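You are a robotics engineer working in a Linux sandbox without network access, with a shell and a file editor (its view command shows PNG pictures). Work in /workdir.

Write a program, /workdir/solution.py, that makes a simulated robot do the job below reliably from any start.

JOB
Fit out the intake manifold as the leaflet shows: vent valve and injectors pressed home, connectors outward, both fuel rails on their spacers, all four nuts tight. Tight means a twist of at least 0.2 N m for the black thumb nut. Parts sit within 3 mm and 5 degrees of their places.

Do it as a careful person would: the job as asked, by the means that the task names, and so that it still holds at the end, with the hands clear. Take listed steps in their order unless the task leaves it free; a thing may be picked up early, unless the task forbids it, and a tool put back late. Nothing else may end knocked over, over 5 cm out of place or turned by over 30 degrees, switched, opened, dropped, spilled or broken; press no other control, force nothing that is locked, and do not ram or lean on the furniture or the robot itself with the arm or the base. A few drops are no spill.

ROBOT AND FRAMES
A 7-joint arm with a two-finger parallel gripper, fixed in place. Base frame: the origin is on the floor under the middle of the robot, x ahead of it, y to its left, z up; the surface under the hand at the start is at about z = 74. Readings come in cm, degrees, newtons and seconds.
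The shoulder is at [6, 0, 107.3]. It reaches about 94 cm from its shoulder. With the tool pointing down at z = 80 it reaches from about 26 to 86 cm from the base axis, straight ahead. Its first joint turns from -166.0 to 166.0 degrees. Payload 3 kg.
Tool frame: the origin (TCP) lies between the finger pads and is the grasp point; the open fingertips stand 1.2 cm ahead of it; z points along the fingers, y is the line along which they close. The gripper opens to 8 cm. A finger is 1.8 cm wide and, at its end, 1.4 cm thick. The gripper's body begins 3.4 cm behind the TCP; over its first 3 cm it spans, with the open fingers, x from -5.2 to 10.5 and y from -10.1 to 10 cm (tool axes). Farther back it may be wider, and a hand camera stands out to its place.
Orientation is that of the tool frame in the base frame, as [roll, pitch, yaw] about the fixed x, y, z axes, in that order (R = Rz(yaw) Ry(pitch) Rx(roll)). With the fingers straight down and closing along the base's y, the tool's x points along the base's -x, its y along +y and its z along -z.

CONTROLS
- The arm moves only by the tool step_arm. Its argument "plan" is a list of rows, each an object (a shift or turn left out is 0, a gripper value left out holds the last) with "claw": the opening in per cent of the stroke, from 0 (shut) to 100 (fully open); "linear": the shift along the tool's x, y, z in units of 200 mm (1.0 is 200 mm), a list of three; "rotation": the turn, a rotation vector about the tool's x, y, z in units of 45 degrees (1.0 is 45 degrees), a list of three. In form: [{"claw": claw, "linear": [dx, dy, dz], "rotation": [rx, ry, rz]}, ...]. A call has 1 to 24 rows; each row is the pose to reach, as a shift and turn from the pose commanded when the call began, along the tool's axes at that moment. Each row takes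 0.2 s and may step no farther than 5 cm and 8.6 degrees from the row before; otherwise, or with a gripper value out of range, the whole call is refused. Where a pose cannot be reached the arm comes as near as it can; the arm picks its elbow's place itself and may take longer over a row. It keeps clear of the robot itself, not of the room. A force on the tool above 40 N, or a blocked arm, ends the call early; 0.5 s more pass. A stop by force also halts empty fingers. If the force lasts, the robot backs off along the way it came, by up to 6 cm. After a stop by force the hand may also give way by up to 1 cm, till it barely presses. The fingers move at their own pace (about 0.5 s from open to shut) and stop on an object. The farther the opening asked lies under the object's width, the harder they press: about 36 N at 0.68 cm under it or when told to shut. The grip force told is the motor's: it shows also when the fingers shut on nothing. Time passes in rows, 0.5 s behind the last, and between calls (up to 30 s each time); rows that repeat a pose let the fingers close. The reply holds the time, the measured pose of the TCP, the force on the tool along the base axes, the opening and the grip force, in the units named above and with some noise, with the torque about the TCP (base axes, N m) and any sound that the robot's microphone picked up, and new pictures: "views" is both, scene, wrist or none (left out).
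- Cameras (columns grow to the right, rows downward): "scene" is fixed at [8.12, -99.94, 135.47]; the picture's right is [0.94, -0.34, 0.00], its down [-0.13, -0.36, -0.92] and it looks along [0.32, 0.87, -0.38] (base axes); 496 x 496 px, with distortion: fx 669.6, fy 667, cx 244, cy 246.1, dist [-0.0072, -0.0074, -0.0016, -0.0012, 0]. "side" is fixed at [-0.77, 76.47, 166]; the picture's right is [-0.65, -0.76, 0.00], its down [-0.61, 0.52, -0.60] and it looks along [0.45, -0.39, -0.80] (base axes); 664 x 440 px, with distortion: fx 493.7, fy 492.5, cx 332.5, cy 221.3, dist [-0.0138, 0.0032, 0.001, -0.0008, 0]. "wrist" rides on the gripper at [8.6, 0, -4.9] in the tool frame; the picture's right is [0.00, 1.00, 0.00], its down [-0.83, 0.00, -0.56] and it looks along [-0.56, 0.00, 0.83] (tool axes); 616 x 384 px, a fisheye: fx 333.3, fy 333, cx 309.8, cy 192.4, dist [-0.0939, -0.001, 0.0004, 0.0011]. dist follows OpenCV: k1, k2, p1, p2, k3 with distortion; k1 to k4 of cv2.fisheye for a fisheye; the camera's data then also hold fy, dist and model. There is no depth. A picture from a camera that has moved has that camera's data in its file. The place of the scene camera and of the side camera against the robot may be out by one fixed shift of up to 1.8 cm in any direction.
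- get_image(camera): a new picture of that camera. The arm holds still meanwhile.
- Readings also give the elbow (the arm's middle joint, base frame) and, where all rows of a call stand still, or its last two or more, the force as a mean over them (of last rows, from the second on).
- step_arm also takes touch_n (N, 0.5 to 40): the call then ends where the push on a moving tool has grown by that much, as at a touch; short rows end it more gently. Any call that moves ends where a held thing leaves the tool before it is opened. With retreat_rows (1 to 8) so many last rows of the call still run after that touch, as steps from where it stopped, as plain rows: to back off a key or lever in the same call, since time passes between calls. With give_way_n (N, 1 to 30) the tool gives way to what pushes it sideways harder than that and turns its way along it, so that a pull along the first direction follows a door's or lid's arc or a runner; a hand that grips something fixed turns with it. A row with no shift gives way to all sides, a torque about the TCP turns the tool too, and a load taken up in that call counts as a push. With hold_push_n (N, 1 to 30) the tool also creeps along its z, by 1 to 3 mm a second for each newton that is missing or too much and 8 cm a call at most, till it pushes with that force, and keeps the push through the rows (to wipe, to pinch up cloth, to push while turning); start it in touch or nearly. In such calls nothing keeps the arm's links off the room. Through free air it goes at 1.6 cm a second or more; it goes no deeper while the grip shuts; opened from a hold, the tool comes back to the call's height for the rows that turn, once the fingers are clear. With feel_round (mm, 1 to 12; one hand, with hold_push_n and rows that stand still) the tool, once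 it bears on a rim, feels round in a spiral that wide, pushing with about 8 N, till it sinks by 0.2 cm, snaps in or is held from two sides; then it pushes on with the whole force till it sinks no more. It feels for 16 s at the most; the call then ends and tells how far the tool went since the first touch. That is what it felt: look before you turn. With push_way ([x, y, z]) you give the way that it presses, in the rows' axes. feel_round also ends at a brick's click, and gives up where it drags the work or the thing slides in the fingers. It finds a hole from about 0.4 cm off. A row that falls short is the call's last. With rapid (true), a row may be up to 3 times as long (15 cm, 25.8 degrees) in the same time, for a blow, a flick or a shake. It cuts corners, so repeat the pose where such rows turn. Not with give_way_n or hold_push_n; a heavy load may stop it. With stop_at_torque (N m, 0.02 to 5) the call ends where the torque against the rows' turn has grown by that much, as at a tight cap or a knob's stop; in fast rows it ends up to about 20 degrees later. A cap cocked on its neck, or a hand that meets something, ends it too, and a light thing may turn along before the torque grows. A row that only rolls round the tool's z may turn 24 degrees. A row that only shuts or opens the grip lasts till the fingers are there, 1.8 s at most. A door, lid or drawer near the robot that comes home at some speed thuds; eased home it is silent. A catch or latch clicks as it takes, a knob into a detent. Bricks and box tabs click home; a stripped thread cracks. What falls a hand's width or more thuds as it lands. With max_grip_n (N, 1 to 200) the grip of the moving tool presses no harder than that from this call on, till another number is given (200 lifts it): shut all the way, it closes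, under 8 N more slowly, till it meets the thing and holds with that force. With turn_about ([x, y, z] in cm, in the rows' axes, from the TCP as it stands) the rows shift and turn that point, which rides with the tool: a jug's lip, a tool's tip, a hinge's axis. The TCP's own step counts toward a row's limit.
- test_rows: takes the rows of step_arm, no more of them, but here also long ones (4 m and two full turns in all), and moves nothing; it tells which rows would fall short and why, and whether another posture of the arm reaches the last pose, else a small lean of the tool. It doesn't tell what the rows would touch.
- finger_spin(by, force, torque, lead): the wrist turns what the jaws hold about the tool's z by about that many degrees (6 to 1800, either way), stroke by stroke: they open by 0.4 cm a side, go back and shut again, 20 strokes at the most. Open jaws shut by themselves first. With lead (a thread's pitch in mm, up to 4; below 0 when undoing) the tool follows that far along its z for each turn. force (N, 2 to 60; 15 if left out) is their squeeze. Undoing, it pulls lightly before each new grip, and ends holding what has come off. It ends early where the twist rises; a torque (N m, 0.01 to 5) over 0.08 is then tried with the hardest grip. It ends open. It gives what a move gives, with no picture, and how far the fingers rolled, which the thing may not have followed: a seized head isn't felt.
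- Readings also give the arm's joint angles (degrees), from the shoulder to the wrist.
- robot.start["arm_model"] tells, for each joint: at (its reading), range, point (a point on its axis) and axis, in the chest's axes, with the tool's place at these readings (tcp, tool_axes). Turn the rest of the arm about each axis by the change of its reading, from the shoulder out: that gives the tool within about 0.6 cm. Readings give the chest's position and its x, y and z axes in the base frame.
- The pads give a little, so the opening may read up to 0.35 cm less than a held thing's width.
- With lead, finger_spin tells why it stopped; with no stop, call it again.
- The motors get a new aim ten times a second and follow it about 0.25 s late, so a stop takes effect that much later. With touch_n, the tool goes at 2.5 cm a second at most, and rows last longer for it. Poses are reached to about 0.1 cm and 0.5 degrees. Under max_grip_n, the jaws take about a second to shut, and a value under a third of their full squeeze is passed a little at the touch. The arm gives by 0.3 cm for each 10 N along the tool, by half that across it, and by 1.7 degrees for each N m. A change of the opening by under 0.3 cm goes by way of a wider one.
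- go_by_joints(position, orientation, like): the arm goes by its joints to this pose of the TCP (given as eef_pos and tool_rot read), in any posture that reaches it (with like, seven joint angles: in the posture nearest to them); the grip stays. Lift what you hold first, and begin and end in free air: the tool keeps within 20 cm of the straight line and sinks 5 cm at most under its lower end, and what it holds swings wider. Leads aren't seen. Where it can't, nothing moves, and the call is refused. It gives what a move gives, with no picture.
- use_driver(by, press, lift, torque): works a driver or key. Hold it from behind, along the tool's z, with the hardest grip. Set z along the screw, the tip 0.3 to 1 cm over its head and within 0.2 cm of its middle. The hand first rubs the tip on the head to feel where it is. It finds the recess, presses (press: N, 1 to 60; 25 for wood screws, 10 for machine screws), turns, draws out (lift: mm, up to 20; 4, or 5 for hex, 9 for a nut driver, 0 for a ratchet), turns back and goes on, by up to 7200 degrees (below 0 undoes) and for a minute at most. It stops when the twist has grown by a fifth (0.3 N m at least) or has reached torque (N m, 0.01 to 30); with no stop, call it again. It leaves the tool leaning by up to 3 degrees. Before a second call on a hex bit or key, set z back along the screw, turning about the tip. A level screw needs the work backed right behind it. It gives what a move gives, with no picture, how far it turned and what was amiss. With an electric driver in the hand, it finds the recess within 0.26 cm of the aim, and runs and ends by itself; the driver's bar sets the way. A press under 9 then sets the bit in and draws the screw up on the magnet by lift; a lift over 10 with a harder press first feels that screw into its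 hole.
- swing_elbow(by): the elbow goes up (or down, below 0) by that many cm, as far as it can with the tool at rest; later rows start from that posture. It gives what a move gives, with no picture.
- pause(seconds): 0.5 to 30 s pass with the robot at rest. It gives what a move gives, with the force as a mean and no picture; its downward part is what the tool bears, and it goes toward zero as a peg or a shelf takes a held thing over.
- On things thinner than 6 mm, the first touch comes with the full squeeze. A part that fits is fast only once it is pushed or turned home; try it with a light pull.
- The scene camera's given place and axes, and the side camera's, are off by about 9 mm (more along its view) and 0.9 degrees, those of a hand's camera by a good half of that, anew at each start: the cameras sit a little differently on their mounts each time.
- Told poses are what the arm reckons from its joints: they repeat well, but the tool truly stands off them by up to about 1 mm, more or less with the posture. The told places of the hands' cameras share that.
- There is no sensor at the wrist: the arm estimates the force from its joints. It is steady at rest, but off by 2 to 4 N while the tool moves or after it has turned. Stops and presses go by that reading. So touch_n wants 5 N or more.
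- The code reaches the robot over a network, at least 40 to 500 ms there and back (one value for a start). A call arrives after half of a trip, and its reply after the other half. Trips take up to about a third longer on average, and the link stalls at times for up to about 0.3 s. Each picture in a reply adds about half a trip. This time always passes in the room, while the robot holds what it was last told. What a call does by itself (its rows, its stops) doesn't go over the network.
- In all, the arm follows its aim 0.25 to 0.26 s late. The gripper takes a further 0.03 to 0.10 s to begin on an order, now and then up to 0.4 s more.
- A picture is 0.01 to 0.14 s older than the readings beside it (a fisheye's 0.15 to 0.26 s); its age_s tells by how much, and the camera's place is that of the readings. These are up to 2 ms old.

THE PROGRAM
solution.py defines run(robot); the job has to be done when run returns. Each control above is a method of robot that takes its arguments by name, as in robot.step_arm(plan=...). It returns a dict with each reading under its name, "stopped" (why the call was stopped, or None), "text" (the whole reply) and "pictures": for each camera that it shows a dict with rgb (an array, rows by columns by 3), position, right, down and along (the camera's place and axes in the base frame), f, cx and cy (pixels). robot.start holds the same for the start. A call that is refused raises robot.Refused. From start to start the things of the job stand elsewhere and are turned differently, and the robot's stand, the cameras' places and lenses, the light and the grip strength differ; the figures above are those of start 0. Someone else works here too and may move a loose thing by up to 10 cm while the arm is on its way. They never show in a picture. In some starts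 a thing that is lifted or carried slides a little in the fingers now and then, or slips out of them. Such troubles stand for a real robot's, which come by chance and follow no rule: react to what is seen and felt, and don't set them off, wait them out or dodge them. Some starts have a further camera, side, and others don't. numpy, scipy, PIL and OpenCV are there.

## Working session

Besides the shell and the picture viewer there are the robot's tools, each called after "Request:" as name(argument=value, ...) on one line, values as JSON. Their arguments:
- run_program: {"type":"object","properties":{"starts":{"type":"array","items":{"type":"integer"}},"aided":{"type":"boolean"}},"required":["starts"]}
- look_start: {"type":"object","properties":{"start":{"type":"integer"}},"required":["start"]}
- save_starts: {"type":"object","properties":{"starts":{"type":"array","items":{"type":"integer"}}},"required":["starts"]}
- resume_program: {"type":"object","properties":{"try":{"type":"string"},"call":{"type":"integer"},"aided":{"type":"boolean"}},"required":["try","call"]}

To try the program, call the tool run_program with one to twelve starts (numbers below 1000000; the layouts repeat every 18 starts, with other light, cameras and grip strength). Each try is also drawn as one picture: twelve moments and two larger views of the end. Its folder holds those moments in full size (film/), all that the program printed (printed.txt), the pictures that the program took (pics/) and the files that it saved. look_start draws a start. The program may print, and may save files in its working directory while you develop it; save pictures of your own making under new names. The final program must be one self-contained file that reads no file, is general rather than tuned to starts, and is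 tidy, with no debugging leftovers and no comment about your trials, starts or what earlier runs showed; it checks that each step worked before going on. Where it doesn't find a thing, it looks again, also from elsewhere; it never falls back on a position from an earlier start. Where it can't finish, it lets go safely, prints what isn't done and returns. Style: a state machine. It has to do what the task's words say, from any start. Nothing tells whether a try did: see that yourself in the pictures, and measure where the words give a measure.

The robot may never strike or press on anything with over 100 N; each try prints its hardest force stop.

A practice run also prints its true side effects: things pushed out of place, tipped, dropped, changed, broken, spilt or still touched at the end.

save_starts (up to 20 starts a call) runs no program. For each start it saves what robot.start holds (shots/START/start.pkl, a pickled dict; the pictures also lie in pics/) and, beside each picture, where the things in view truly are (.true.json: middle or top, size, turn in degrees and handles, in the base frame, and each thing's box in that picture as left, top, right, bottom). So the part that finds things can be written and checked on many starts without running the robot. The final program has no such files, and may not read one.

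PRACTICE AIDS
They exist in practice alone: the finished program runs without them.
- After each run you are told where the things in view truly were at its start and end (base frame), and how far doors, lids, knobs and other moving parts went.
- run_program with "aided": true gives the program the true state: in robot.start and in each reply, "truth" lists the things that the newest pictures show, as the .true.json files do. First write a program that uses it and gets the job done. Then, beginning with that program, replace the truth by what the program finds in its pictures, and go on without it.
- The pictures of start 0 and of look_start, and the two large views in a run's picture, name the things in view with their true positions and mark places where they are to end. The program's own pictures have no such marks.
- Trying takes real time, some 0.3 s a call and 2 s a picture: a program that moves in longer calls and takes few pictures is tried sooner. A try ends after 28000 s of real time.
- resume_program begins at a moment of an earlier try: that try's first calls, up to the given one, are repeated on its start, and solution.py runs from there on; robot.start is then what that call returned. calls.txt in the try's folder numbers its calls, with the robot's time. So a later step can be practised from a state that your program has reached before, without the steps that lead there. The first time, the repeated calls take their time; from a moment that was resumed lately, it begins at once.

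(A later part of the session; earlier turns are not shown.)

```bash
cd /workdir; cat src/h_hand.py
```

```text
# ----------------------------------------------------------------------------- skills

EMPTY = 0.9   # fingers closer than this hold nothing
TIGHT = 0.24  # N m: what a nut needs, and a margin for the reading
TORQUE = 0.3  # N m: what is aimed at
PUSH = {VALVE: 18, INJECTOR: 11, SPACER: 6}


class Hand:
    """Looking, fetching and handling. Each skill checks its outcome and raises Setback if it failed."""

    def __init__(self, arm, sight):
        self.arm, self.sight, self.world = arm, sight, sight.world
        self.planner, self.surveyor = Planner(self.world, arm), Surveyor(sight)
        self.part = self.hold = None  # what is held, and its pose in the tool frame

    def expect(self, ran=True):
        if self.part:
            self.part.pose = self.arm.pose @ self.hold
            if self.arm.gap < EMPTY:
                raise Setback(f"the {self.part.shape.name} slipped out")
        if not ran:
            raise Setback(self.arm.stopped)

    def travel(self, goal, opening=None, **options):
        leap = not self.part and self.planner.leap(goal)
        if leap:
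            self.arm.leap(*leap)
        path = self.planner.route(goal, opening or self.arm.gap, self.part, self.hold)
        arrived = self.arm.glide(path, step=2.6 if self.part else 4.7, opening=opening, **options)
        if not arrived and self.arm.gap > EMPTY:
            self.planner.failed.append(goal)
        self.expect(arrived)

    def shift(self, by, **options):
        self.expect(self.arm.move(self.arm.aim.shifted(by), **options))

    def look(self, target, distance, turned=0, lean=8, skipped=()):
        self.travel(self.planner.viewpoint(target, distance, turned, lean, skipped), opening=8, rest=2, look=True)
        return self.arm.view

    def search(self, shape, place):
        """Looks about a place for a part that the world lacks. Tells whether one was found."""
        surveyor, views, lacking = self.surveyor, [], self.surveyor.lacking(shape)
        target = level(place) + (self.world.floor(place + 5 * UP) + 2) * UP
        if shape is RAIL:
            surveyor.find_rail([self.look(target, 40, turned, lean) for turned, lean in ((-70, 17), (0, 30), (0, 0), (70, 17))])
        for distance, turns in ((27, (-70, 70)), (38, (20, -150))) * (shape is not RAIL):
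            if surveyor.lacking(shape) == lacking:
                views += [self.look(target, distance, turned, 17) for turned in turns]
                surveyor.find_small(shape, views)
        return surveyor.lacking(shape) < lacking

    def confirm(self, thing, view):
        """Refines a loose part's pose with a close picture. Tells whether the part is still there."""
        shape, sight = thing.shape, self.sight
        self.world.things.remove(thing)
        for views in ([view, *thing.views[:2]], [view]):
            if shape is RAIL:
                pose = self.surveyor.refine_rail(thing.pose, views)
            else:
                kept = sight.fit(shape, thing.pose, views, FREE if len(views) > 1 else RESTING)
                score, pose = self.surveyor.identify(shape, thing.pose(shape.mark), views)
                pose = kept if sight.match(shape, kept, views) > score + 0.05 else pose
            score = sight.match(shape, pose, [view])
            note("confirm", len(views), "%.2f" % score, np.round(thing.pose.apart(pose), 2), shape=shape, pose=pose)  #dev
            if score > 0.45 and (shape is not RAIL or self.surveyor.ears_agree(pose, view, unseen=bool(thing.views))):
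                thing.pose, thing.views = pose, views
                self.world.things.append(thing)
                return True
        return False

    def measure(self, thing, home):
        """Measures how a part sits in its seat. Tells whether it is there at all."""
        shape, sight, own = thing.shape, self.sight, [thing]
        if shape is RAIL:
            views = [self.look(home(ear), 21, 0, lean, own) for ear, leans in zip(EARS, ((45, 0), (0, 45))) for lean in leans]
            pose = sight.fit(shape, home, views, (0.5, 0.5, 1.5, 5, 5, 2), own, home.R, (1.0, 0.5, 0.3, 0.15, 0.1))
            score, thing.pose = sight.match(shape, pose, views, own), pose
        else:
            views = [self.look(home(shape.middle), 19, 0, lean, own) for lean in (45, 0)]
            groups = [[home @ Pose(rise * UP, turn(UP, yaw)) for rise in (0, 0.6, 1.2)] for yaw in range(0, 360, 360 if shape.round else 15)]
            pose = sight.fit(shape, home, views, (0.2, 0.2, 0.5, 3, 3, 15), own)
            score, thing.pose = max((sight.match(shape, pose, views, own) + 0.03, pose),
                                    sight.choose(shape, groups, views, (0.2, 0.2, 0.5, 3, 3, 15), 2, own), key=first)
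        thing.views = views
        note("check %.2f" % score, np.round(home.local(thing.pose.p), 2), np.round(rotvec(home.R.T @ thing.pose.R), 1), shape=shape, pose=thing.pose)  #dev
        return score > 0.45

    def approach(self, thing, grasp):
        """Goes up to a thing and returns a close picture of it."""
        before, points = grasp.pose.shifted(-7 * grasp.pose.axis), thing.pose(thing.shape.points)
        if self.world.hidden((before @ CAMERA).p, points[norm(points - grasp.pose.p) < 6], [thing]).mean() > 0.4:
            return self.look(grasp.pose.p, 18, skipped=[thing])
        self.travel(before, opening=grasp.opening, rest=2, look=True)
        return self.arm.view

    def pick(self, thing, grasp):
        """Takes hold of a thing. Tells whether it sits in the fingers as planned."""
        arm, before = self.arm, grasp.pose.shifted(-7 * grasp.pose.axis)
        self.travel(before, opening=grasp.opening, rest=1)
        if arm.move(grasp.pose, step=0.5, rest=1, touch_n=7) or norm(arm.pose.p - grasp.pose.p) < 0.5:
            arm.grip()
            if arm.gap > EMPTY:
                hold = top_first(thing.shape, arm.pose.inverse() @ thing.pose)
                self.part, self.hold = thing, squared(hold) if thing.shape is RAIL else hold
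                return abs(arm.gap - grasp.width + 0.1) < (0.9 if thing.shape is RAIL else 0.45)
            arm.open(grasp.opening)
        arm.move(before, step=2)
        raise Setback(f"the fingers did not get hold of the {thing.shape.name}")

    def lift(self):
        self.shift(3 * self.planner.way_out(self.arm.gap, self.part, self.hold), step=0.8)

    def release(self, slack=SLACK):
        """Opens and draws back along the fingers."""
        arm = self.arm
        self.part.pose, self.part.views = arm.pose @ self.hold, ()
        self.part = self.hold = None
        arm.open(min(8, arm.gap + 2 * slack))
        arm.move(arm.aim.shifted(-5.5 * arm.aim.axis), step=1.5)

    def put_down(self):
        """Sets the held part down in an open place."""
        goal = self.planner.free_place(self.part, self.hold)
        self.travel(goal.shifted(3 * UP), rest=1)
        self.arm.move(goal.shifted(0.05 * UP), step=0.35, rest=1, touch_n=9 if self.part.shape is RAIL else 6)
        self.release(0.75)

    def see_hold(self, spread):
        """Measures how the part sits in the fingers; its slant may be off by spread degrees."""
        sight, view, shape, own = self.sight, self.arm.picture(), self.part.shape, [self.part]
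        axis = view.tool.R @ self.hold.axis
        across = unit(np.cross(view.tool.R[:, 1], axis))
        axes = np.c_[across, np.cross(axis, across), axis]
        slanted = [view.tool @ pivoted(self.hold, slant(self.hold) + more) for more in range(-spread, spread + 1, 10)]
        if shape is RAIL:  # the pads square it, and nothing in sight marks its length
            poses = [sight.fit(shape, pose, [view], (0.01, 0.07, 0.5, 0.3, 10, 0.01), own, axes) for pose in slanted]
            score, pose = max(((sight.match(shape, pose, [view], own), pose) for pose in poses), key=first)
        else:
            groups = [[pose.shifted(x * across + z * axis) for x in (-0.5, 0, 0.5) for z in (-1, -0.5, 0, 0.5, 1)] for pose in slanted]
            kept = sight.fit(shape, view.tool @ self.hold, [view], (0.07, 0.1, 0.5, 3, 10, 8), own, axes, (0.3, 0.15, 0.1, 0.1))
            score, pose = max((sight.match(shape, kept, [view], own) + 0.04, kept),
                              sight.choose(shape, groups, [view], (0.3, 0.1, 0.5, 3, 10, 8), 3, own, axes), key=first)
        note("hold %.2f" % score, np.round(view.tool.local(pose(GRIP_HEIGHT[shape] * UP)), 2), "slant %.1f" % slant(view.tool.inverse() @ pose), np.round(self.hold.apart(view.tool.inverse() @ pose), 2), shape=shape, pose=pose)  #dev
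        if score < 0.45:
            raise Setback(f"the {shape.name} does not sit in the fingers as it should")
        self.part.pose, self.hold = pose, view.tool.inverse() @ pose

    def right(self, degrees):
        """Turns the held part between the pads to about this slant."""
        start, *path = self.planner.stroke(self.part, self.hold, degrees)
        self.travel(start, rest=1)
        self.arm.send([self.arm.aim] * 3, opening=0, max_grip_n=3)
        self.arm.move(*path, step=0.5, rest=1, touch_n=14)
        self.arm.grip()
        self.hold = pivoted(self.hold, degrees)
        clear = self.arm.aim.shifted(0.8 * self.world.frame.R[:, 0])
        self.expect(self.arm.move(clear, Pose(level(clear.p) + start.p * UP, clear.R), step=1.5, rest=3, look=True))
        self.see_hold(40)

    def line_up(self, placing):
        """Holds the part just over its seat. Returns the tool pose at which it will be home."""
        seat, goal, world = placing.seat, placing.pose, self.world
        above = (seat.depth + 0.9) * UP
        self.travel(goal.shifted(above + 1.5 * UP))
        for _ in range(4):
            self.expect(self.arm.move(goal.shifted(above), step=0.8, rest=3, look=True))
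            self.see_hold(20)
            frame = self.sight.fit(MANIFOLD, world.frame, [self.arm.view], (0.15, 0.15, 0.03, 0.01, 0.01, 0.1),
                                   [world.manifold], reaches=(0.25, 0.12, 0.1))
            before, goal = goal, aligned(seat.shape, self.hold, frame @ seat.pose, goal)
            note("line up", np.round(frame(seat.pose.p) - world.frame(seat.pose.p), 2), np.round(before.apart(goal), 2))  #dev
            if self.planner.room([goal], hand_boxes(self.arm.gap)[2:], [self.part])[0] < 0 or angle(goal.axis, -UP) > 62:
                raise Setback(f"the {seat.shape.name} has shifted in the fingers")
            if np.all(np.array(before.apart(goal)) < (0.6, 4)):
                self.expect(self.arm.move(goal.shifted(above - 0.4 * UP), step=0.3, rest=1))
                note("line err", np.round(self.arm.pose.p - goal.p - above + 0.4 * UP, 2), np.round(rotvec(self.arm.pose.R @ goal.R.T), 2))  #dev
                return goal
        raise Setback(f"the {seat.shape.name} does not keep still in the fingers")

    def insert(self, goal, seat):
        """Lowers the part into its bore or onto its stud, feeling for the way if need be. Tells whether it went in."""
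        def height():
            return arm.pose.p[2] - goal.p[2]

        arm, shape, sounds = self.arm, seat.shape, len(self.arm.sounds)
        if not arm.move(goal.shifted((seat.depth - (0.7 if shape is NUT else 0.95)) * UP), step=0.15, rest=1, touch_n=5):
            self.expect()
            if height() > seat.depth - 0.6:
                arm.move(arm.aim, rest=3, hold_push_n=8, feel_round=9 if shape is RAIL else 4, push_way=(-arm.aim.R[2]).tolist())
                note("felt", np.round(arm.pose.p - goal.p, 2))  #dev
        self.expect()
        if shape in (VALVE, INJECTOR):
            self.press(PUSH[shape])
            return len(arm.sounds) > sounds or height() < 0.1
        if shape is not NUT:
            arm.move(arm.aim.shifted((goal.p[2] + 0.1 - arm.aim.p[2]) * UP), step=0.3, rest=1, touch_n=8)
        return height() < {NUT: 1.2, SPACER: 3.5, RAIL: 0.5}[shape]

    def press(self, force):
        """Pushes down, by small steps, until the push has grown to this force."""
        arm = self.arm
        for _ in range(20):
            if arm.force[2] > force:
                return
            self.shift(-np.clip((force - arm.force[2]) / 45, 0.08, 0.25) * UP, rest=2)
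        raise Setback("the part gives way")

    def straddle(self, thing, point):
        """Sets the open fingers about a fitted part, from straight above."""
        opening = 2 * thing.shape.radius + 1.3
        goal = self.planner.coaxial(point, opening, [thing, self.world.manifold])
        self.travel(goal.shifted(2.5 * UP), opening=opening, rest=1)
        self.expect(self.arm.move(goal, step=0.5, rest=1, touch_n=7))

    def adjust(self, thing, home):
        """Takes a fitted part by its top, turns it as its seat wants and presses it home."""
        arm, shape = self.arm, thing.shape
        point = level(home.p) + thing.pose.p * UP + (shape.height if shape is INJECTOR else GRIP_HEIGHT[shape]) * UP
        self.straddle(thing, point)
        arm.grip()
        if not shape.round:
            arm.move(arm.aim.turned(turn(UP, heading(home.R[:, 1]) - heading(thing.pose.R[:, 1])), point), rest=2)
        self.press(PUSH[shape])
        arm.open(arm.gap + 2 * SLACK)
        self.shift(4 * UP, step=1.5)

    def tighten(self, nut, home):
        """Runs a nut down its stud and tightens it with the hardest grip. Tells whether it came tight."""
        arm, low, rise = self.arm, home((GRIP_HEIGHT[NUT] - 0.4) * UP), np.clip(nut.pose.p[2] - home.p[2], 0, 1)
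        self.straddle(nut, low + (0.6 + rise) * UP)
        twists = [0] if rise < 0.1 else []
        for _ in range(10):
            arm.call("finger_spin", by=90 if twists else 1800, force=60 if twists else 15, torque=TORQUE, lead=1.0)
            reached = re.search(r"about ([0-9.]+) N m|rose to the torque", arm.stopped or "")
            twists = twists + [float(reached[1] or TORQUE)] if reached else []
            if TORQUE in twists or len(twists) > 3 or arm.pose.p[2] < low[2] or (arm.stopped and not reached):
                break
        note("spun", max(twists, default=0) >= TIGHT, twists, arm.stopped, np.round(arm.pose.p - low, 2))  #dev
        self.shift(5 * UP, step=1.5)
        return max(twists, default=0) >= TIGHT
```

```bash
cd /workdir; cat src/i_job.py
```

```text
# -------------------------------------------------------------------------------- job

State = enum.Enum("State", "LOCATE SURVEY CHOOSE PICK SEARCH MOVE_ASIDE TOW RIGHT FIT TIGHTEN CHECK ADJUST RECOVER LEAVE DONE")

SURVEY_TARGETS = [(-12, -12), (-35, -5), (-28, 22), (0, 20), (28, 22), (38, -5), (14, -12)]  # about the manifold


class Job:
    """The state machine. Each state is a method that returns the next one."""

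    def __init__(self, robot):
        self.robot, self.arm, self.steps = robot, Arm(robot), leaflet_steps()
        self.hand = self.world = self.planner = None
        self.thing = self.grasp = None  # the part being dealt with, and how it is to be taken
        self.bound_for = []             # the seats it may go to; none if it is only to be moved
        self.unchecked = []             # parts whose seats are to be looked at
        self.inspected = False          # whether all that the rails will cover has been looked at once more
        self.gone_over = False          # whether all nuts have been tried once more
        self.views = []
        self.surveys = 0
        self.tries = collections.Counter()  # how often each state was entered since a seat was last filled

    def run(self):
        state = State.LOCATE
        while state is not State.DONE:
            note("==", state.name, self.thing.shape.name if self.thing else "", job=self)  #dev
            self.tries[state] += 1
            self.listen()
            try:
                state = getattr(self, state.name.lower())()
            except (Setback, self.robot.Refused) as trouble:
                note("SETBACK", trouble)  #dev
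                state = State.DONE if state is State.LEAVE or not self.hand else State.RECOVER
        undone = collections.Counter(seat.shape.name for step in self.steps for seat in step if not seat.sound)
        print("Not done: " + ", ".join(f"{n} x {name}" for name, n in undone.items()) if undone else "The manifold is fitted out.")

    @property
    def seats(self):
        """The empty seats of the leaflet's first step that has any."""
        return next(filter(None, ([seat for seat in step if not seat.done] for step in self.steps)), [])

    @property
    def home(self):
        return self.world.frame @ self.thing.seat.pose

    def listen(self):
        """A snap tells that the valve or injector nearest the hand has gone home, a pop that it has come loose."""
        while self.arm.sounds and self.world:
            sound, place = self.arm.sounds.pop(0)
            seat = min(self.steps[0] + self.steps[1], key=lambda s: norm(level(self.world.frame(s.pose.p) - place)))
            seat.fast = sound == "snap"

    def overlook(self, target, distance, turned, lean):
        """A picture from high above the bench, where nothing is in the way."""
        for more in (0, 10, 20, 30, 40):
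            goal = viewpoint(target, distance, heading(target - self.arm.chain.shoulder) + turned, lean + more)
            path = self.arm.sweep(goal)[0]
            if path:
                self.arm.glide(path, opening=8, rest=2, look=True)
                break
        return self.arm.picture()

    def candidates(self):
        """Parts worth taking next, the most urgent first, each with the seats it may go to and the cost allowed."""
        def gap(thing, others):
            return clearance([Pose(thing.middle - 2 * UP)], PROBE, others, 30.0)[0]

        world, seats, coming, small = self.world, self.seats, [], []
        for step in self.steps:
            coming = coming + [seat for seat in step if not seat.done]
            for thing in world.loose(step[0].shape) if coming and step[0].shape is not RAIL else ():
                small.append(thing)
                if thing.hemmed is None:
                    thing.hemmed = self.planner.hemmed_in(thing, coming)
        due = sorted(world.loose(seats[0].shape), key=lambda t: gap(t, [world.casting]))
        yield from ((t, [], np.inf) for t in small if t.hemmed and t not in due)
        yield from ((t, seats, np.inf) for t in due if t.hemmed)
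        yield from ((t, seats, limit) for limit in (CARRY, np.inf) for t in due if not t.hemmed)
        yield from ((t, [], np.inf) for t in small if due and t not in due and gap(t, due) < 6)

    def locate(self):
        """Finds the manifold and, by it, how the camera sits on the hand."""
        arm, foot = self.arm, level(self.arm.chain.shoulder) + BENCH_HEIGHT * UP
        for azimuth in sorted((0, 40, -40, 80, -80), key=lambda a: abs(a - heading(arm.pose.p - foot))):
            frame, _ = find_manifold(self.overlook(foot + turn(UP, azimuth) @ EX * 50, 50, 0, 15))
            if frame:
                views = [self.overlook(frame.p, 46, 0, 10)]
                frame, count = find_manifold(views[0])
                if count > 6:
                    break
        else:
            raise Setback("the manifold is not in sight")
        across = wrap(heading(frame.R[:, 1]) - heading(frame.p - foot))
        views += [self.overlook(frame(6.5 * UP), 34, turned, lean) for turned, lean in ((-80, 25), (85, 25), (165, 15), (across, 42))]
        frame, mount = align(frame, views)
        self.world = World(frame)
        self.hand = Hand(arm, Sight(self.world, views[0]))
        self.planner = self.hand.planner
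        self.views = views + [self.overlook(frame([u, v, 0]), 38, 0, 8) for u, v in SURVEY_TARGETS]
        for view in self.views:
            view.remount(mount)
        arm.mount = self.hand.sight.calibrate(self.views, mount)
        return State.SURVEY

    def survey(self):
        """Takes stock of the bench, each time from other places. A part that is missing may be in a seat."""
        self.surveys += 1
        self.thing = None
        if not self.views:
            turned, spread = (45, -45)[self.surveys % 2], (1.0, 0.8, 1.25)[self.surveys % 3]
            self.views = [self.hand.look(self.world.frame([spread * u, spread * v, 2]), 36, side * turned, 15)
                          for side in (1, -1) for u, v in SURVEY_TARGETS[::side]]
        views, self.views = self.views, []
        self.hand.surveyor.take_stock(views)
        self.unchecked += [Thing(seat.shape, self.world.frame @ seat.pose, seat=seat)
                           for seat in self.seats if not self.world.loose(seat.shape)]
        return State.CHOOSE

    def choose(self):
        """Settles on what to do next."""
        if self.seats and self.seats[0].shape is RAIL and not self.inspected:
            covered = [np.sign(rail.seat.pose.p[1]) for rail in self.world.fitted(RAIL)]
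            self.unchecked += [t for t in self.world.things if t.seat and np.sign(t.seat.pose.p[1]) not in covered]
            self.inspected = True
        if not self.seats and not self.gone_over:
            self.unchecked, self.gone_over = self.world.fitted(NUT), True
            for nut in self.unchecked:
                nut.seat.fast = False
        if self.unchecked:
            self.thing = min(self.unchecked, key=lambda t: norm(t.middle - self.arm.pose.p))
            self.unchecked.remove(self.thing)
            return State.CHECK
        if not self.seats or self.tries[State.PICK] > 25:
            return State.LEAVE
        for self.thing, self.bound_for, limit in self.candidates():
            self.grasp = self.planner.grasp(self.thing, self.bound_for, limit)
            if self.grasp:
                return State.PICK
        return State.SURVEY if self.tries[State.SURVEY] < 3 else State.LEAVE

    def pick(self):
        """Looks at the part from close by, since it may have been moved, and takes it."""
        hand, planner, thing = self.hand, self.planner, self.thing
        planner.failed.append(self.grasp.pose)
        if not hand.confirm(thing, hand.approach(thing, self.grasp)):
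            return State.SEARCH
        planner.failed.remove(self.grasp.pose)
        grasp = planner.grasp(thing, self.bound_for)
        if not grasp:
            return State.CHOOSE
        note("grasp c%.1f w%.1f/%.1f" % (grasp.cost, grasp.width, grasp.opening), grasp.direct, tool=grasp.pose)  #dev
        planner.failed.append(grasp.pose)
        as_planned = hand.pick(thing, grasp)
        if as_planned:
            planner.failed.remove(grasp.pose)
        if norm(thing.middle - grasp.pose.p) > 10:
            return State.TOW
        hand.lift()
        return State.RIGHT if grasp.direct and as_planned else State.MOVE_ASIDE

    def search(self):
        """Finds the part anew, about where it was last."""
        self.world.things = self.world.others(self.thing)
        found = self.hand.search(self.thing.shape, self.thing.middle)
        return State.CHOOSE if found or self.tries[State.SURVEY] >= 3 else State.SURVEY

    def move_aside(self):
        self.hand.put_down()
        return State.SEARCH

    def tow(self):
        self.arm.move(*self.planner.towing(self.thing, self.seats), step=0.5, rest=1, touch_n=15)
        self.hand.release()
        return State.SEARCH

    def right(self):
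        for _ in range(4):
            cost, degrees = self.planner.righting(self.thing, self.hand.hold, self.seats)
            if degrees is None:
                break
            self.hand.right(degrees)
        return State.FIT

    def fit(self):
        hand, arm, thing = self.hand, self.arm, self.thing
        for _ in range(3):
            placing = self.planner.placing(thing, hand.hold, self.seats)
            if not np.isfinite(placing.cost):
                break
            note("placing c%.1f" % placing.cost, placing.seat.pose.p, tool=placing.pose)  #dev
            goal, seat = hand.line_up(placing), placing.seat
            went_in = hand.insert(goal, seat)
            note("home", went_in, np.round(arm.pose.p - goal.p, 2), *[s for s, _ in arm.sounds])  #dev
            if went_in:
                thing.seat = seat
                hand.release()
                return State.TIGHTEN if thing.shape is NUT else State.CHECK
            hand.shift((goal.p[2] + seat.depth + 2.4 - arm.aim.p[2]) * UP, step=0.5)
            self.planner.failed.append(goal)
        return State.MOVE_ASIDE

    def tighten(self):
        self.thing.seat.fast = self.hand.tighten(self.thing, self.home)
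        return State.CHECK

    def check(self):
        """Looks at a fitted part, and has it put right if it is not fast, home, upright and facing outward."""
        thing, seat, shape, home = self.thing, self.thing.seat, self.thing.shape, self.home
        known, was_done = thing in self.world.things, seat.done
        if not self.hand.measure(thing, home):
            thing.seat, seat.done, seat.sound, seat.fast = None, False, False, False
            return State.SEARCH if known else State.CHOOSE
        if not known:
            self.world.things.append(thing)
        rise = (thing.pose(shape.points) - home(shape.points))[:, 2]
        askew = not shape.round and abs(wrap(heading(thing.pose.R[:, 1]) - heading(home.R[:, 1]))) > 2.7
        seat.sound = rise.mean() < 0.2 and rise.max() < 0.6 and not askew and (seat.fast or shape in (SPACER, RAIL))
        seat.done = seat.sound or seat.corrections >= 4
        if seat.done:
            if not was_done:
                self.tries.clear()
            return State.CHOOSE
        seat.corrections += 1
        if shape is RAIL or (rise.mean() > 0.5 and seat.corrections == 3):
            thing.seat = None
            return State.CHOOSE
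        return State.TIGHTEN if shape is NUT else State.ADJUST

    def adjust(self):
        self.hand.adjust(self.thing, self.home)
        self.thing.seat.fast = True
        return State.CHECK

    def recover(self):
        """Gets the hand clear and empty, and finds again the part that it dealt with."""
        hand, arm, thing = self.hand, self.arm, self.thing
        if self.tries[State.RECOVER] > 20:
            return State.LEAVE
        if hand.part and arm.gap > EMPTY:
            arm.grip()
            if arm.gap > EMPTY:
                arm.move(arm.aim.shifted(2 * UP), step=0.7)
                return State.MOVE_ASIDE
        if hand.part:
            hand.release()
            self.inspected &= thing.shape is not RAIL
            below = [seat for seat in self.bound_for if norm(level(self.world.frame(seat.pose.p) - thing.pose.p)) < 1.5]
            thing.seat = below[0] if below else None
        else:
            if arm.squeeze > 2:
                arm.open(arm.gap + 2 * SLACK)
            arm.move(arm.aim.shifted(-4 * arm.aim.axis), step=1.5)
        return State.CHOOSE if not thing else State.CHECK if thing.seat else State.SEARCH

    def leave(self):
        """Sets down what the hand may still hold, and takes it clear of the work."""
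        if self.hand.part:
            self.arm.move(self.arm.aim.shifted((self.world.bench - self.arm.aim.p[2]) * UP), step=0.4, touch_n=7)
            self.hand.release()
        self.hand.travel(self.planner.viewpoint(self.world.frame.p, 45), opening=8, rest=2)
        return State.DONE


def run(robot):
    Job(robot).run()
```

```bash
cd /workdir; sed -i '153s/score > 0.5:/score > 0.42:/' src/f_survey.py; sed -n 150,155p src/f_survey.py; ./build.sh dev "STOP=lambda job:job.tries[State.RECOVER]>5 or job.tries[State.SURVEY]>2"; rm -rf tmp/src_v3; cp -r src tmp/src_v3; cat ex/dev.py ex/devrun.py; cat an.py ls.py
```

```text
                                        reaches=(2.0, 1.0, 0.5, 0.2)) for yaw in (0, 180)]
                found.append(max(((self.sight.match(shape, o, near), o) for o in poses), key=first))
        for score, pose in best_of(found, count):
            if score > 0.42:
                self.world.things.append(Thing(shape, pose, score))

2158 solution.py
import pickle, time as _time, sys as _sys
LOG=open('log.txt','w',buffering=1)
class Rec:
    def __init__(s,robot):
        s.r=robot; s.start=robot.start; s.Refused=robot.Refused; s.f=open('log.pkl','wb'); s.n=0; s.tag=''; s.t0=_time.time(); s.last=robot.start; s.truth=robot.start.get('truth')
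        pickle.dump(dict(robot.start,tag='start',n=0),s.f)
    def __getattr__(s,name):
        fn=getattr(s.r,name)
        def call(**a):
            t=_time.time(); o=fn(**a); s.n+=1
            if o.get('truth'): s.truth=o['truth']
            if 'eef_pos' in o: s.last=o
            d=dict(o,tag=s.tag,n=s.n,call=name,args=a)
            for k in ('eef_pos','tool_rot','finger_gap','joint angles'): d.setdefault(k,s.last[k])
            pickle.dump(d,s.f); s.f.flush()
            x={k:v for k,v in a.items() if k not in('plan','views','position','orientation','like')}
            if 'eef_pos' in o:
                print('  #%d %s%s%s %s t=%.0f/%.0f(%.1f) p=%s F=%s gap=%.2f/%.0f %s'%(s.n,'' if name=='step_arm' else name,len(a.get('plan',[])) or '','P' if o.get('pictures') else '',x or '',o['time_s'],_time.time()-s.t0,_time.time()-t,o['eef_pos'],o['wrist_force'],o['finger_gap'],o['grip_force'],(o['stopped'] or '')[:70]),
                 {k:v for k,v in o.items() if k not in KN and not k.startswith('stopped')} or '',file=LOG)
            else: print('  #%d %s %s'%(s.n,name,o['text'][:200] if name!='get_image' else ''),file=LOG)
            return o
        return call
KN=['stopped', 'text', 'time_s', 'eef_pos', 'tool_rot', 'wrist_force', 'torque', 'finger_gap', 'grip_force', 'joint angles', 'elbow', "joints allow a turn about the tool's z of", 'chest position', 'chest axes', 'truth', 'pictures', 'tag','mean force']
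def jpath(arm,goal):
    q,st=arm.chain.inverse([goal])
    if not np.isfinite(st[0]): print('unreachable',goal.p,q,file=LOG); return None
    p,R,_,_=arm.chain.forward(np.linspace(arm.joints,q[0],30)[1:-1])
    z=np.linspace(arm.aim.p[2],goal.p[2],30)[1:-1]; p[:,2]=np.maximum(p[:,2],z)
    arm.want=q[0]
    return [Pose(a,b) for a,b in zip(p,R)]+[goal]
def go(arm,goal,**kw):
    path=jpath(arm,goal)
    if path:
        arm.glide(path,**kw); print('    q',arm.joints,arm.want.round(0),np.round(goal.apart(arm.pose),2),file=LOG)
    return path
def tru(robot,name,near):
    l=[t for t in robot.truth or [] if name in t['name']]
    if l:
        t=min(l,key=lambda t:norm(np.array(t['centre'])-near)); print('    truth',t['name'],t['centre'],t['yaw'],t['tilt'],t['foot_top_z'],file=LOG); return np.array(t['centre'])

import os,traceback
np.set_printoptions(precision=2,suppress=True,linewidth=170)
DEV={}
def note(*a,job=None,shape=None,pose=None,tool=None):
    r=DEV.get('robot'); a=list(a)
    if job: DEV['job']=job; r.tag=a[1]; a.append('t=%.0f'%r.last['time_s']); dump(job,a[1])
    w=DEV['job'].world
    if tool is not None:
        R=w.frame.R.T@tool.R; a+=[w.frame.local(tool.p).round(1),'h%d p%d r%d'%(heading(np.cross(R[:,1],UP)),np.degrees(np.arcsin(R[2,0])),np.degrees(np.arcsin(R[2,1])))]
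    if shape is not None:
        c=pose(shape.middle); a+=['at',w.frame.local(c).round(1),'t%.0f'%angle(pose.axis,UP)]
        l=[t for t in r.truth or [] if shape.name in t['name'] and norm(t['centre']-c)<3]
        if l:
            t=min(l,key=lambda t:norm(t['centre']-c)); a+=['TRUE',(t['centre']-c)@DEV['job'].arm.pose.R,'t%s y%s/%.0f'%(t['tilt'],t['yaw'],heading(pose.R[:,0]))]
        DEV.setdefault('fits',open('fits.pkl','ab')); pickle.dump((r.n,a[0],shape.name,pose.p,pose.R),DEV['fits']); DEV['fits'].flush()
    print(*a,file=LOG)
SHAPES={s.name:s for s in (INJECTOR,VALVE,SPACER,NUT,RAIL,RACK,BOARD,BLOCK,LEAFLET,PEGS)}
def dump(job,state):
    if not job.world or job.world.mat is None: return
    w=job.world; seats=sum(job.steps,[]); P=lambda o:(o.p,o.R)
    d=dict(n=DEV['robot'].n,state=state,time=DEV['robot'].last['time_s'],pos=DEV['robot'].last['eef_pos'],frame=P(w.frame),mat=w.mat,mount=P(job.arm.mount),gain=job.hand.sight.gain,done=[s.done for s in seats],
           things=[(t.shape.name,P(t.pose),seats.index(t.seat) if t.seat else None) for t in w.things[2:]])
    with open('states.pkl','ab') as f: pickle.dump(d,f)
def restore(job,d):
    w=job.world=World(Pose(*d['frame'])); w.mat=d['mat']; seats=sum(job.steps,[])
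    for s,x in zip(seats,d['done']): s.done=s.sound=s.fast=x
    for n,p,k in d['things']:
        w.things.append(Thing(SHAPES[n],Pose(*p))); w.things[-1].seat=None if k is None else seats[k]
    si=Sight.__new__(Sight); si.world=w; si.gain=d['gain']; job.arm.mount=Pose(*d['mount']); job.arm.view=None
    job.hand=Hand(job.arm,si); job.planner=job.hand.planner
def states(folder):
    out=[]
    try:
        f=open(folder+'/states.pkl','rb')
        while True: out.append(pickle.load(f))
    except Exception: return out
def run(robot):
    import glob
    robot=DEV['robot']=Rec(robot); job=Job(robot)
    if robot.start['time_s']>1:
        s=os.getcwd().split('_start')[-1].split('_')[0]
        c=[d for f in glob.glob(f'/workdir/runs/*_start{s}')+glob.glob(f'/workdir/runs/*_start{s}_*') for d in states(f) if d['state']=='CHOOSE']
        d=min(c,key=lambda d:norm(np.array(d['pos'])-robot.start['eef_pos'])+abs(d['time']-robot.start['time_s'])/100)
        print('resume',d['n'],d['time'],robot.start['time_s'],file=LOG); restore(job,d); job.locate=lambda:State.CHOOSE; robot.n=d['n']
    if 'STOP' in globals():
        ch=job.choose; job.choose=lambda:State.LEAVE if STOP(job) else ch()
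    try: job.run()
    except Exception: print(traceback.format_exc(),file=LOG); print(traceback.format_exc()[-600:])
import sys,re,glob,collections
# an.py RUNPREFIX : anomalies only
for d in sorted(glob.glob(f'runs/{sys.argv[1]}*')):
    n=0; C=collections.Counter(); out=[]; cur=''
    for l in open(d+'/log.txt'):
        m=re.match(r'  #(\d+)',l)
        if m: n=int(m[1]); t=re.search(r't=(\d+)/(\d+)',l) or t; continue
        l=re.sub(r'\[ ','[',re.sub(r' +\]',']',re.sub(r' +',' ',l.strip()))); w=l.split()
        if not w: continue
        if w[0]=='==': C[w[1]]+=1; cur=w[1]+':'+w[-2][:3]
        elif w[0] in('SETBACK','Traceback') or l.startswith('home False') or l.startswith('spun False') or 'Error' in l: out.append('   %d %s %s'%(n,cur,l[:130]))
        elif w[0]=='check' and float(w[1])<0.55: out.append('   %d %s %s'%(n,cur,l[:60]))
    print(d[5:],'t=%s/%s'%(t[1],t[2]),' '.join('%s%d'%(k[:4].lower(),C[k]) for k in 'PICK SEARCH SURVEY MOVE_ASIDE TOW ADJUST TIGHTEN RECOVER'.split() if C[k]),open(d+'/printed.txt').read().strip()[-70:]); print('\n'.join(out[:int(sys.argv[2]) if sys.argv[2:] else 12])) if out else 0
import sys,re
# ls.py run [from:to call] [v]: compact log ; default only anomalies
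run=sys.argv[1]; a,b=map(int,sys.argv[2].split(':')) if len(sys.argv)>2 else (0,9999); mode=sys.argv[3] if len(sys.argv)>3 else 's'
n=0; out=''
def sq(l): return re.sub(r'\[ ','[',re.sub(r' +\]',']',re.sub(r' +',' ',l)))
for l in open(f'runs/{run}/log.txt'):
    l=l.rstrip(); m=re.match(r'  #(\d+)',l)
    if m: n=int(m[1])
    if not a<=n<=b: continue
    if m:
        if mode=='v': out+='\n '+sq(re.sub(r" t=\S+|'|,|\{'stops so far[^}]*\}|, 'stops so far[^}]*|stopped in ",'',l)).replace('the force on the tool changed by as much as was','TOUCH')[:170]
        continue
    l=sq(l)
    if mode in 'vn': out+='\n'+l; continue
    w=l.split()
    if not w: continue
    if w[0]=='==':
        if w[1]=='PICK': out+='\n%d %s'%(n,w[-2][:3])
        elif w[1] not in('CHOOSE','RIGHT','FIT','CHECK','RECOVER'): out+=' '+w[1]
    elif w[0]=='confirm': out+=' %s%s%s'%(w[2],'/1' if w[1]=='1' else '',re.search(r'at (\[.*?\] t\d+)',l)[1])
    elif w[0]=='grasp': out+=' %s %s%s'%(w[1],w[-2],w[-1] if w[-1]!='r0' else '')
    elif w[0]=='hold': out+=' H%s/%.0f'%(w[1][1:],float(re.search(r'slant (\S+)',l)[1]))
    elif w[0]=='placing': out+=' >%s'%w[1]
    elif w[0]=='line': pass
    elif w[0]=='felt': out+=' felt'
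    elif w[0]=='home': out+=' '+l.replace('home True ','')
    elif w[0]=='check': out+=' '+l.split(' at ')[0].replace('check 0','C')+(' '+w[-1] if 'TRUE' in l else '')
    else: out+=' | '+l
print(out.replace('-0.','-.').replace(' 0.',' .').replace('[0.','[.'))
```

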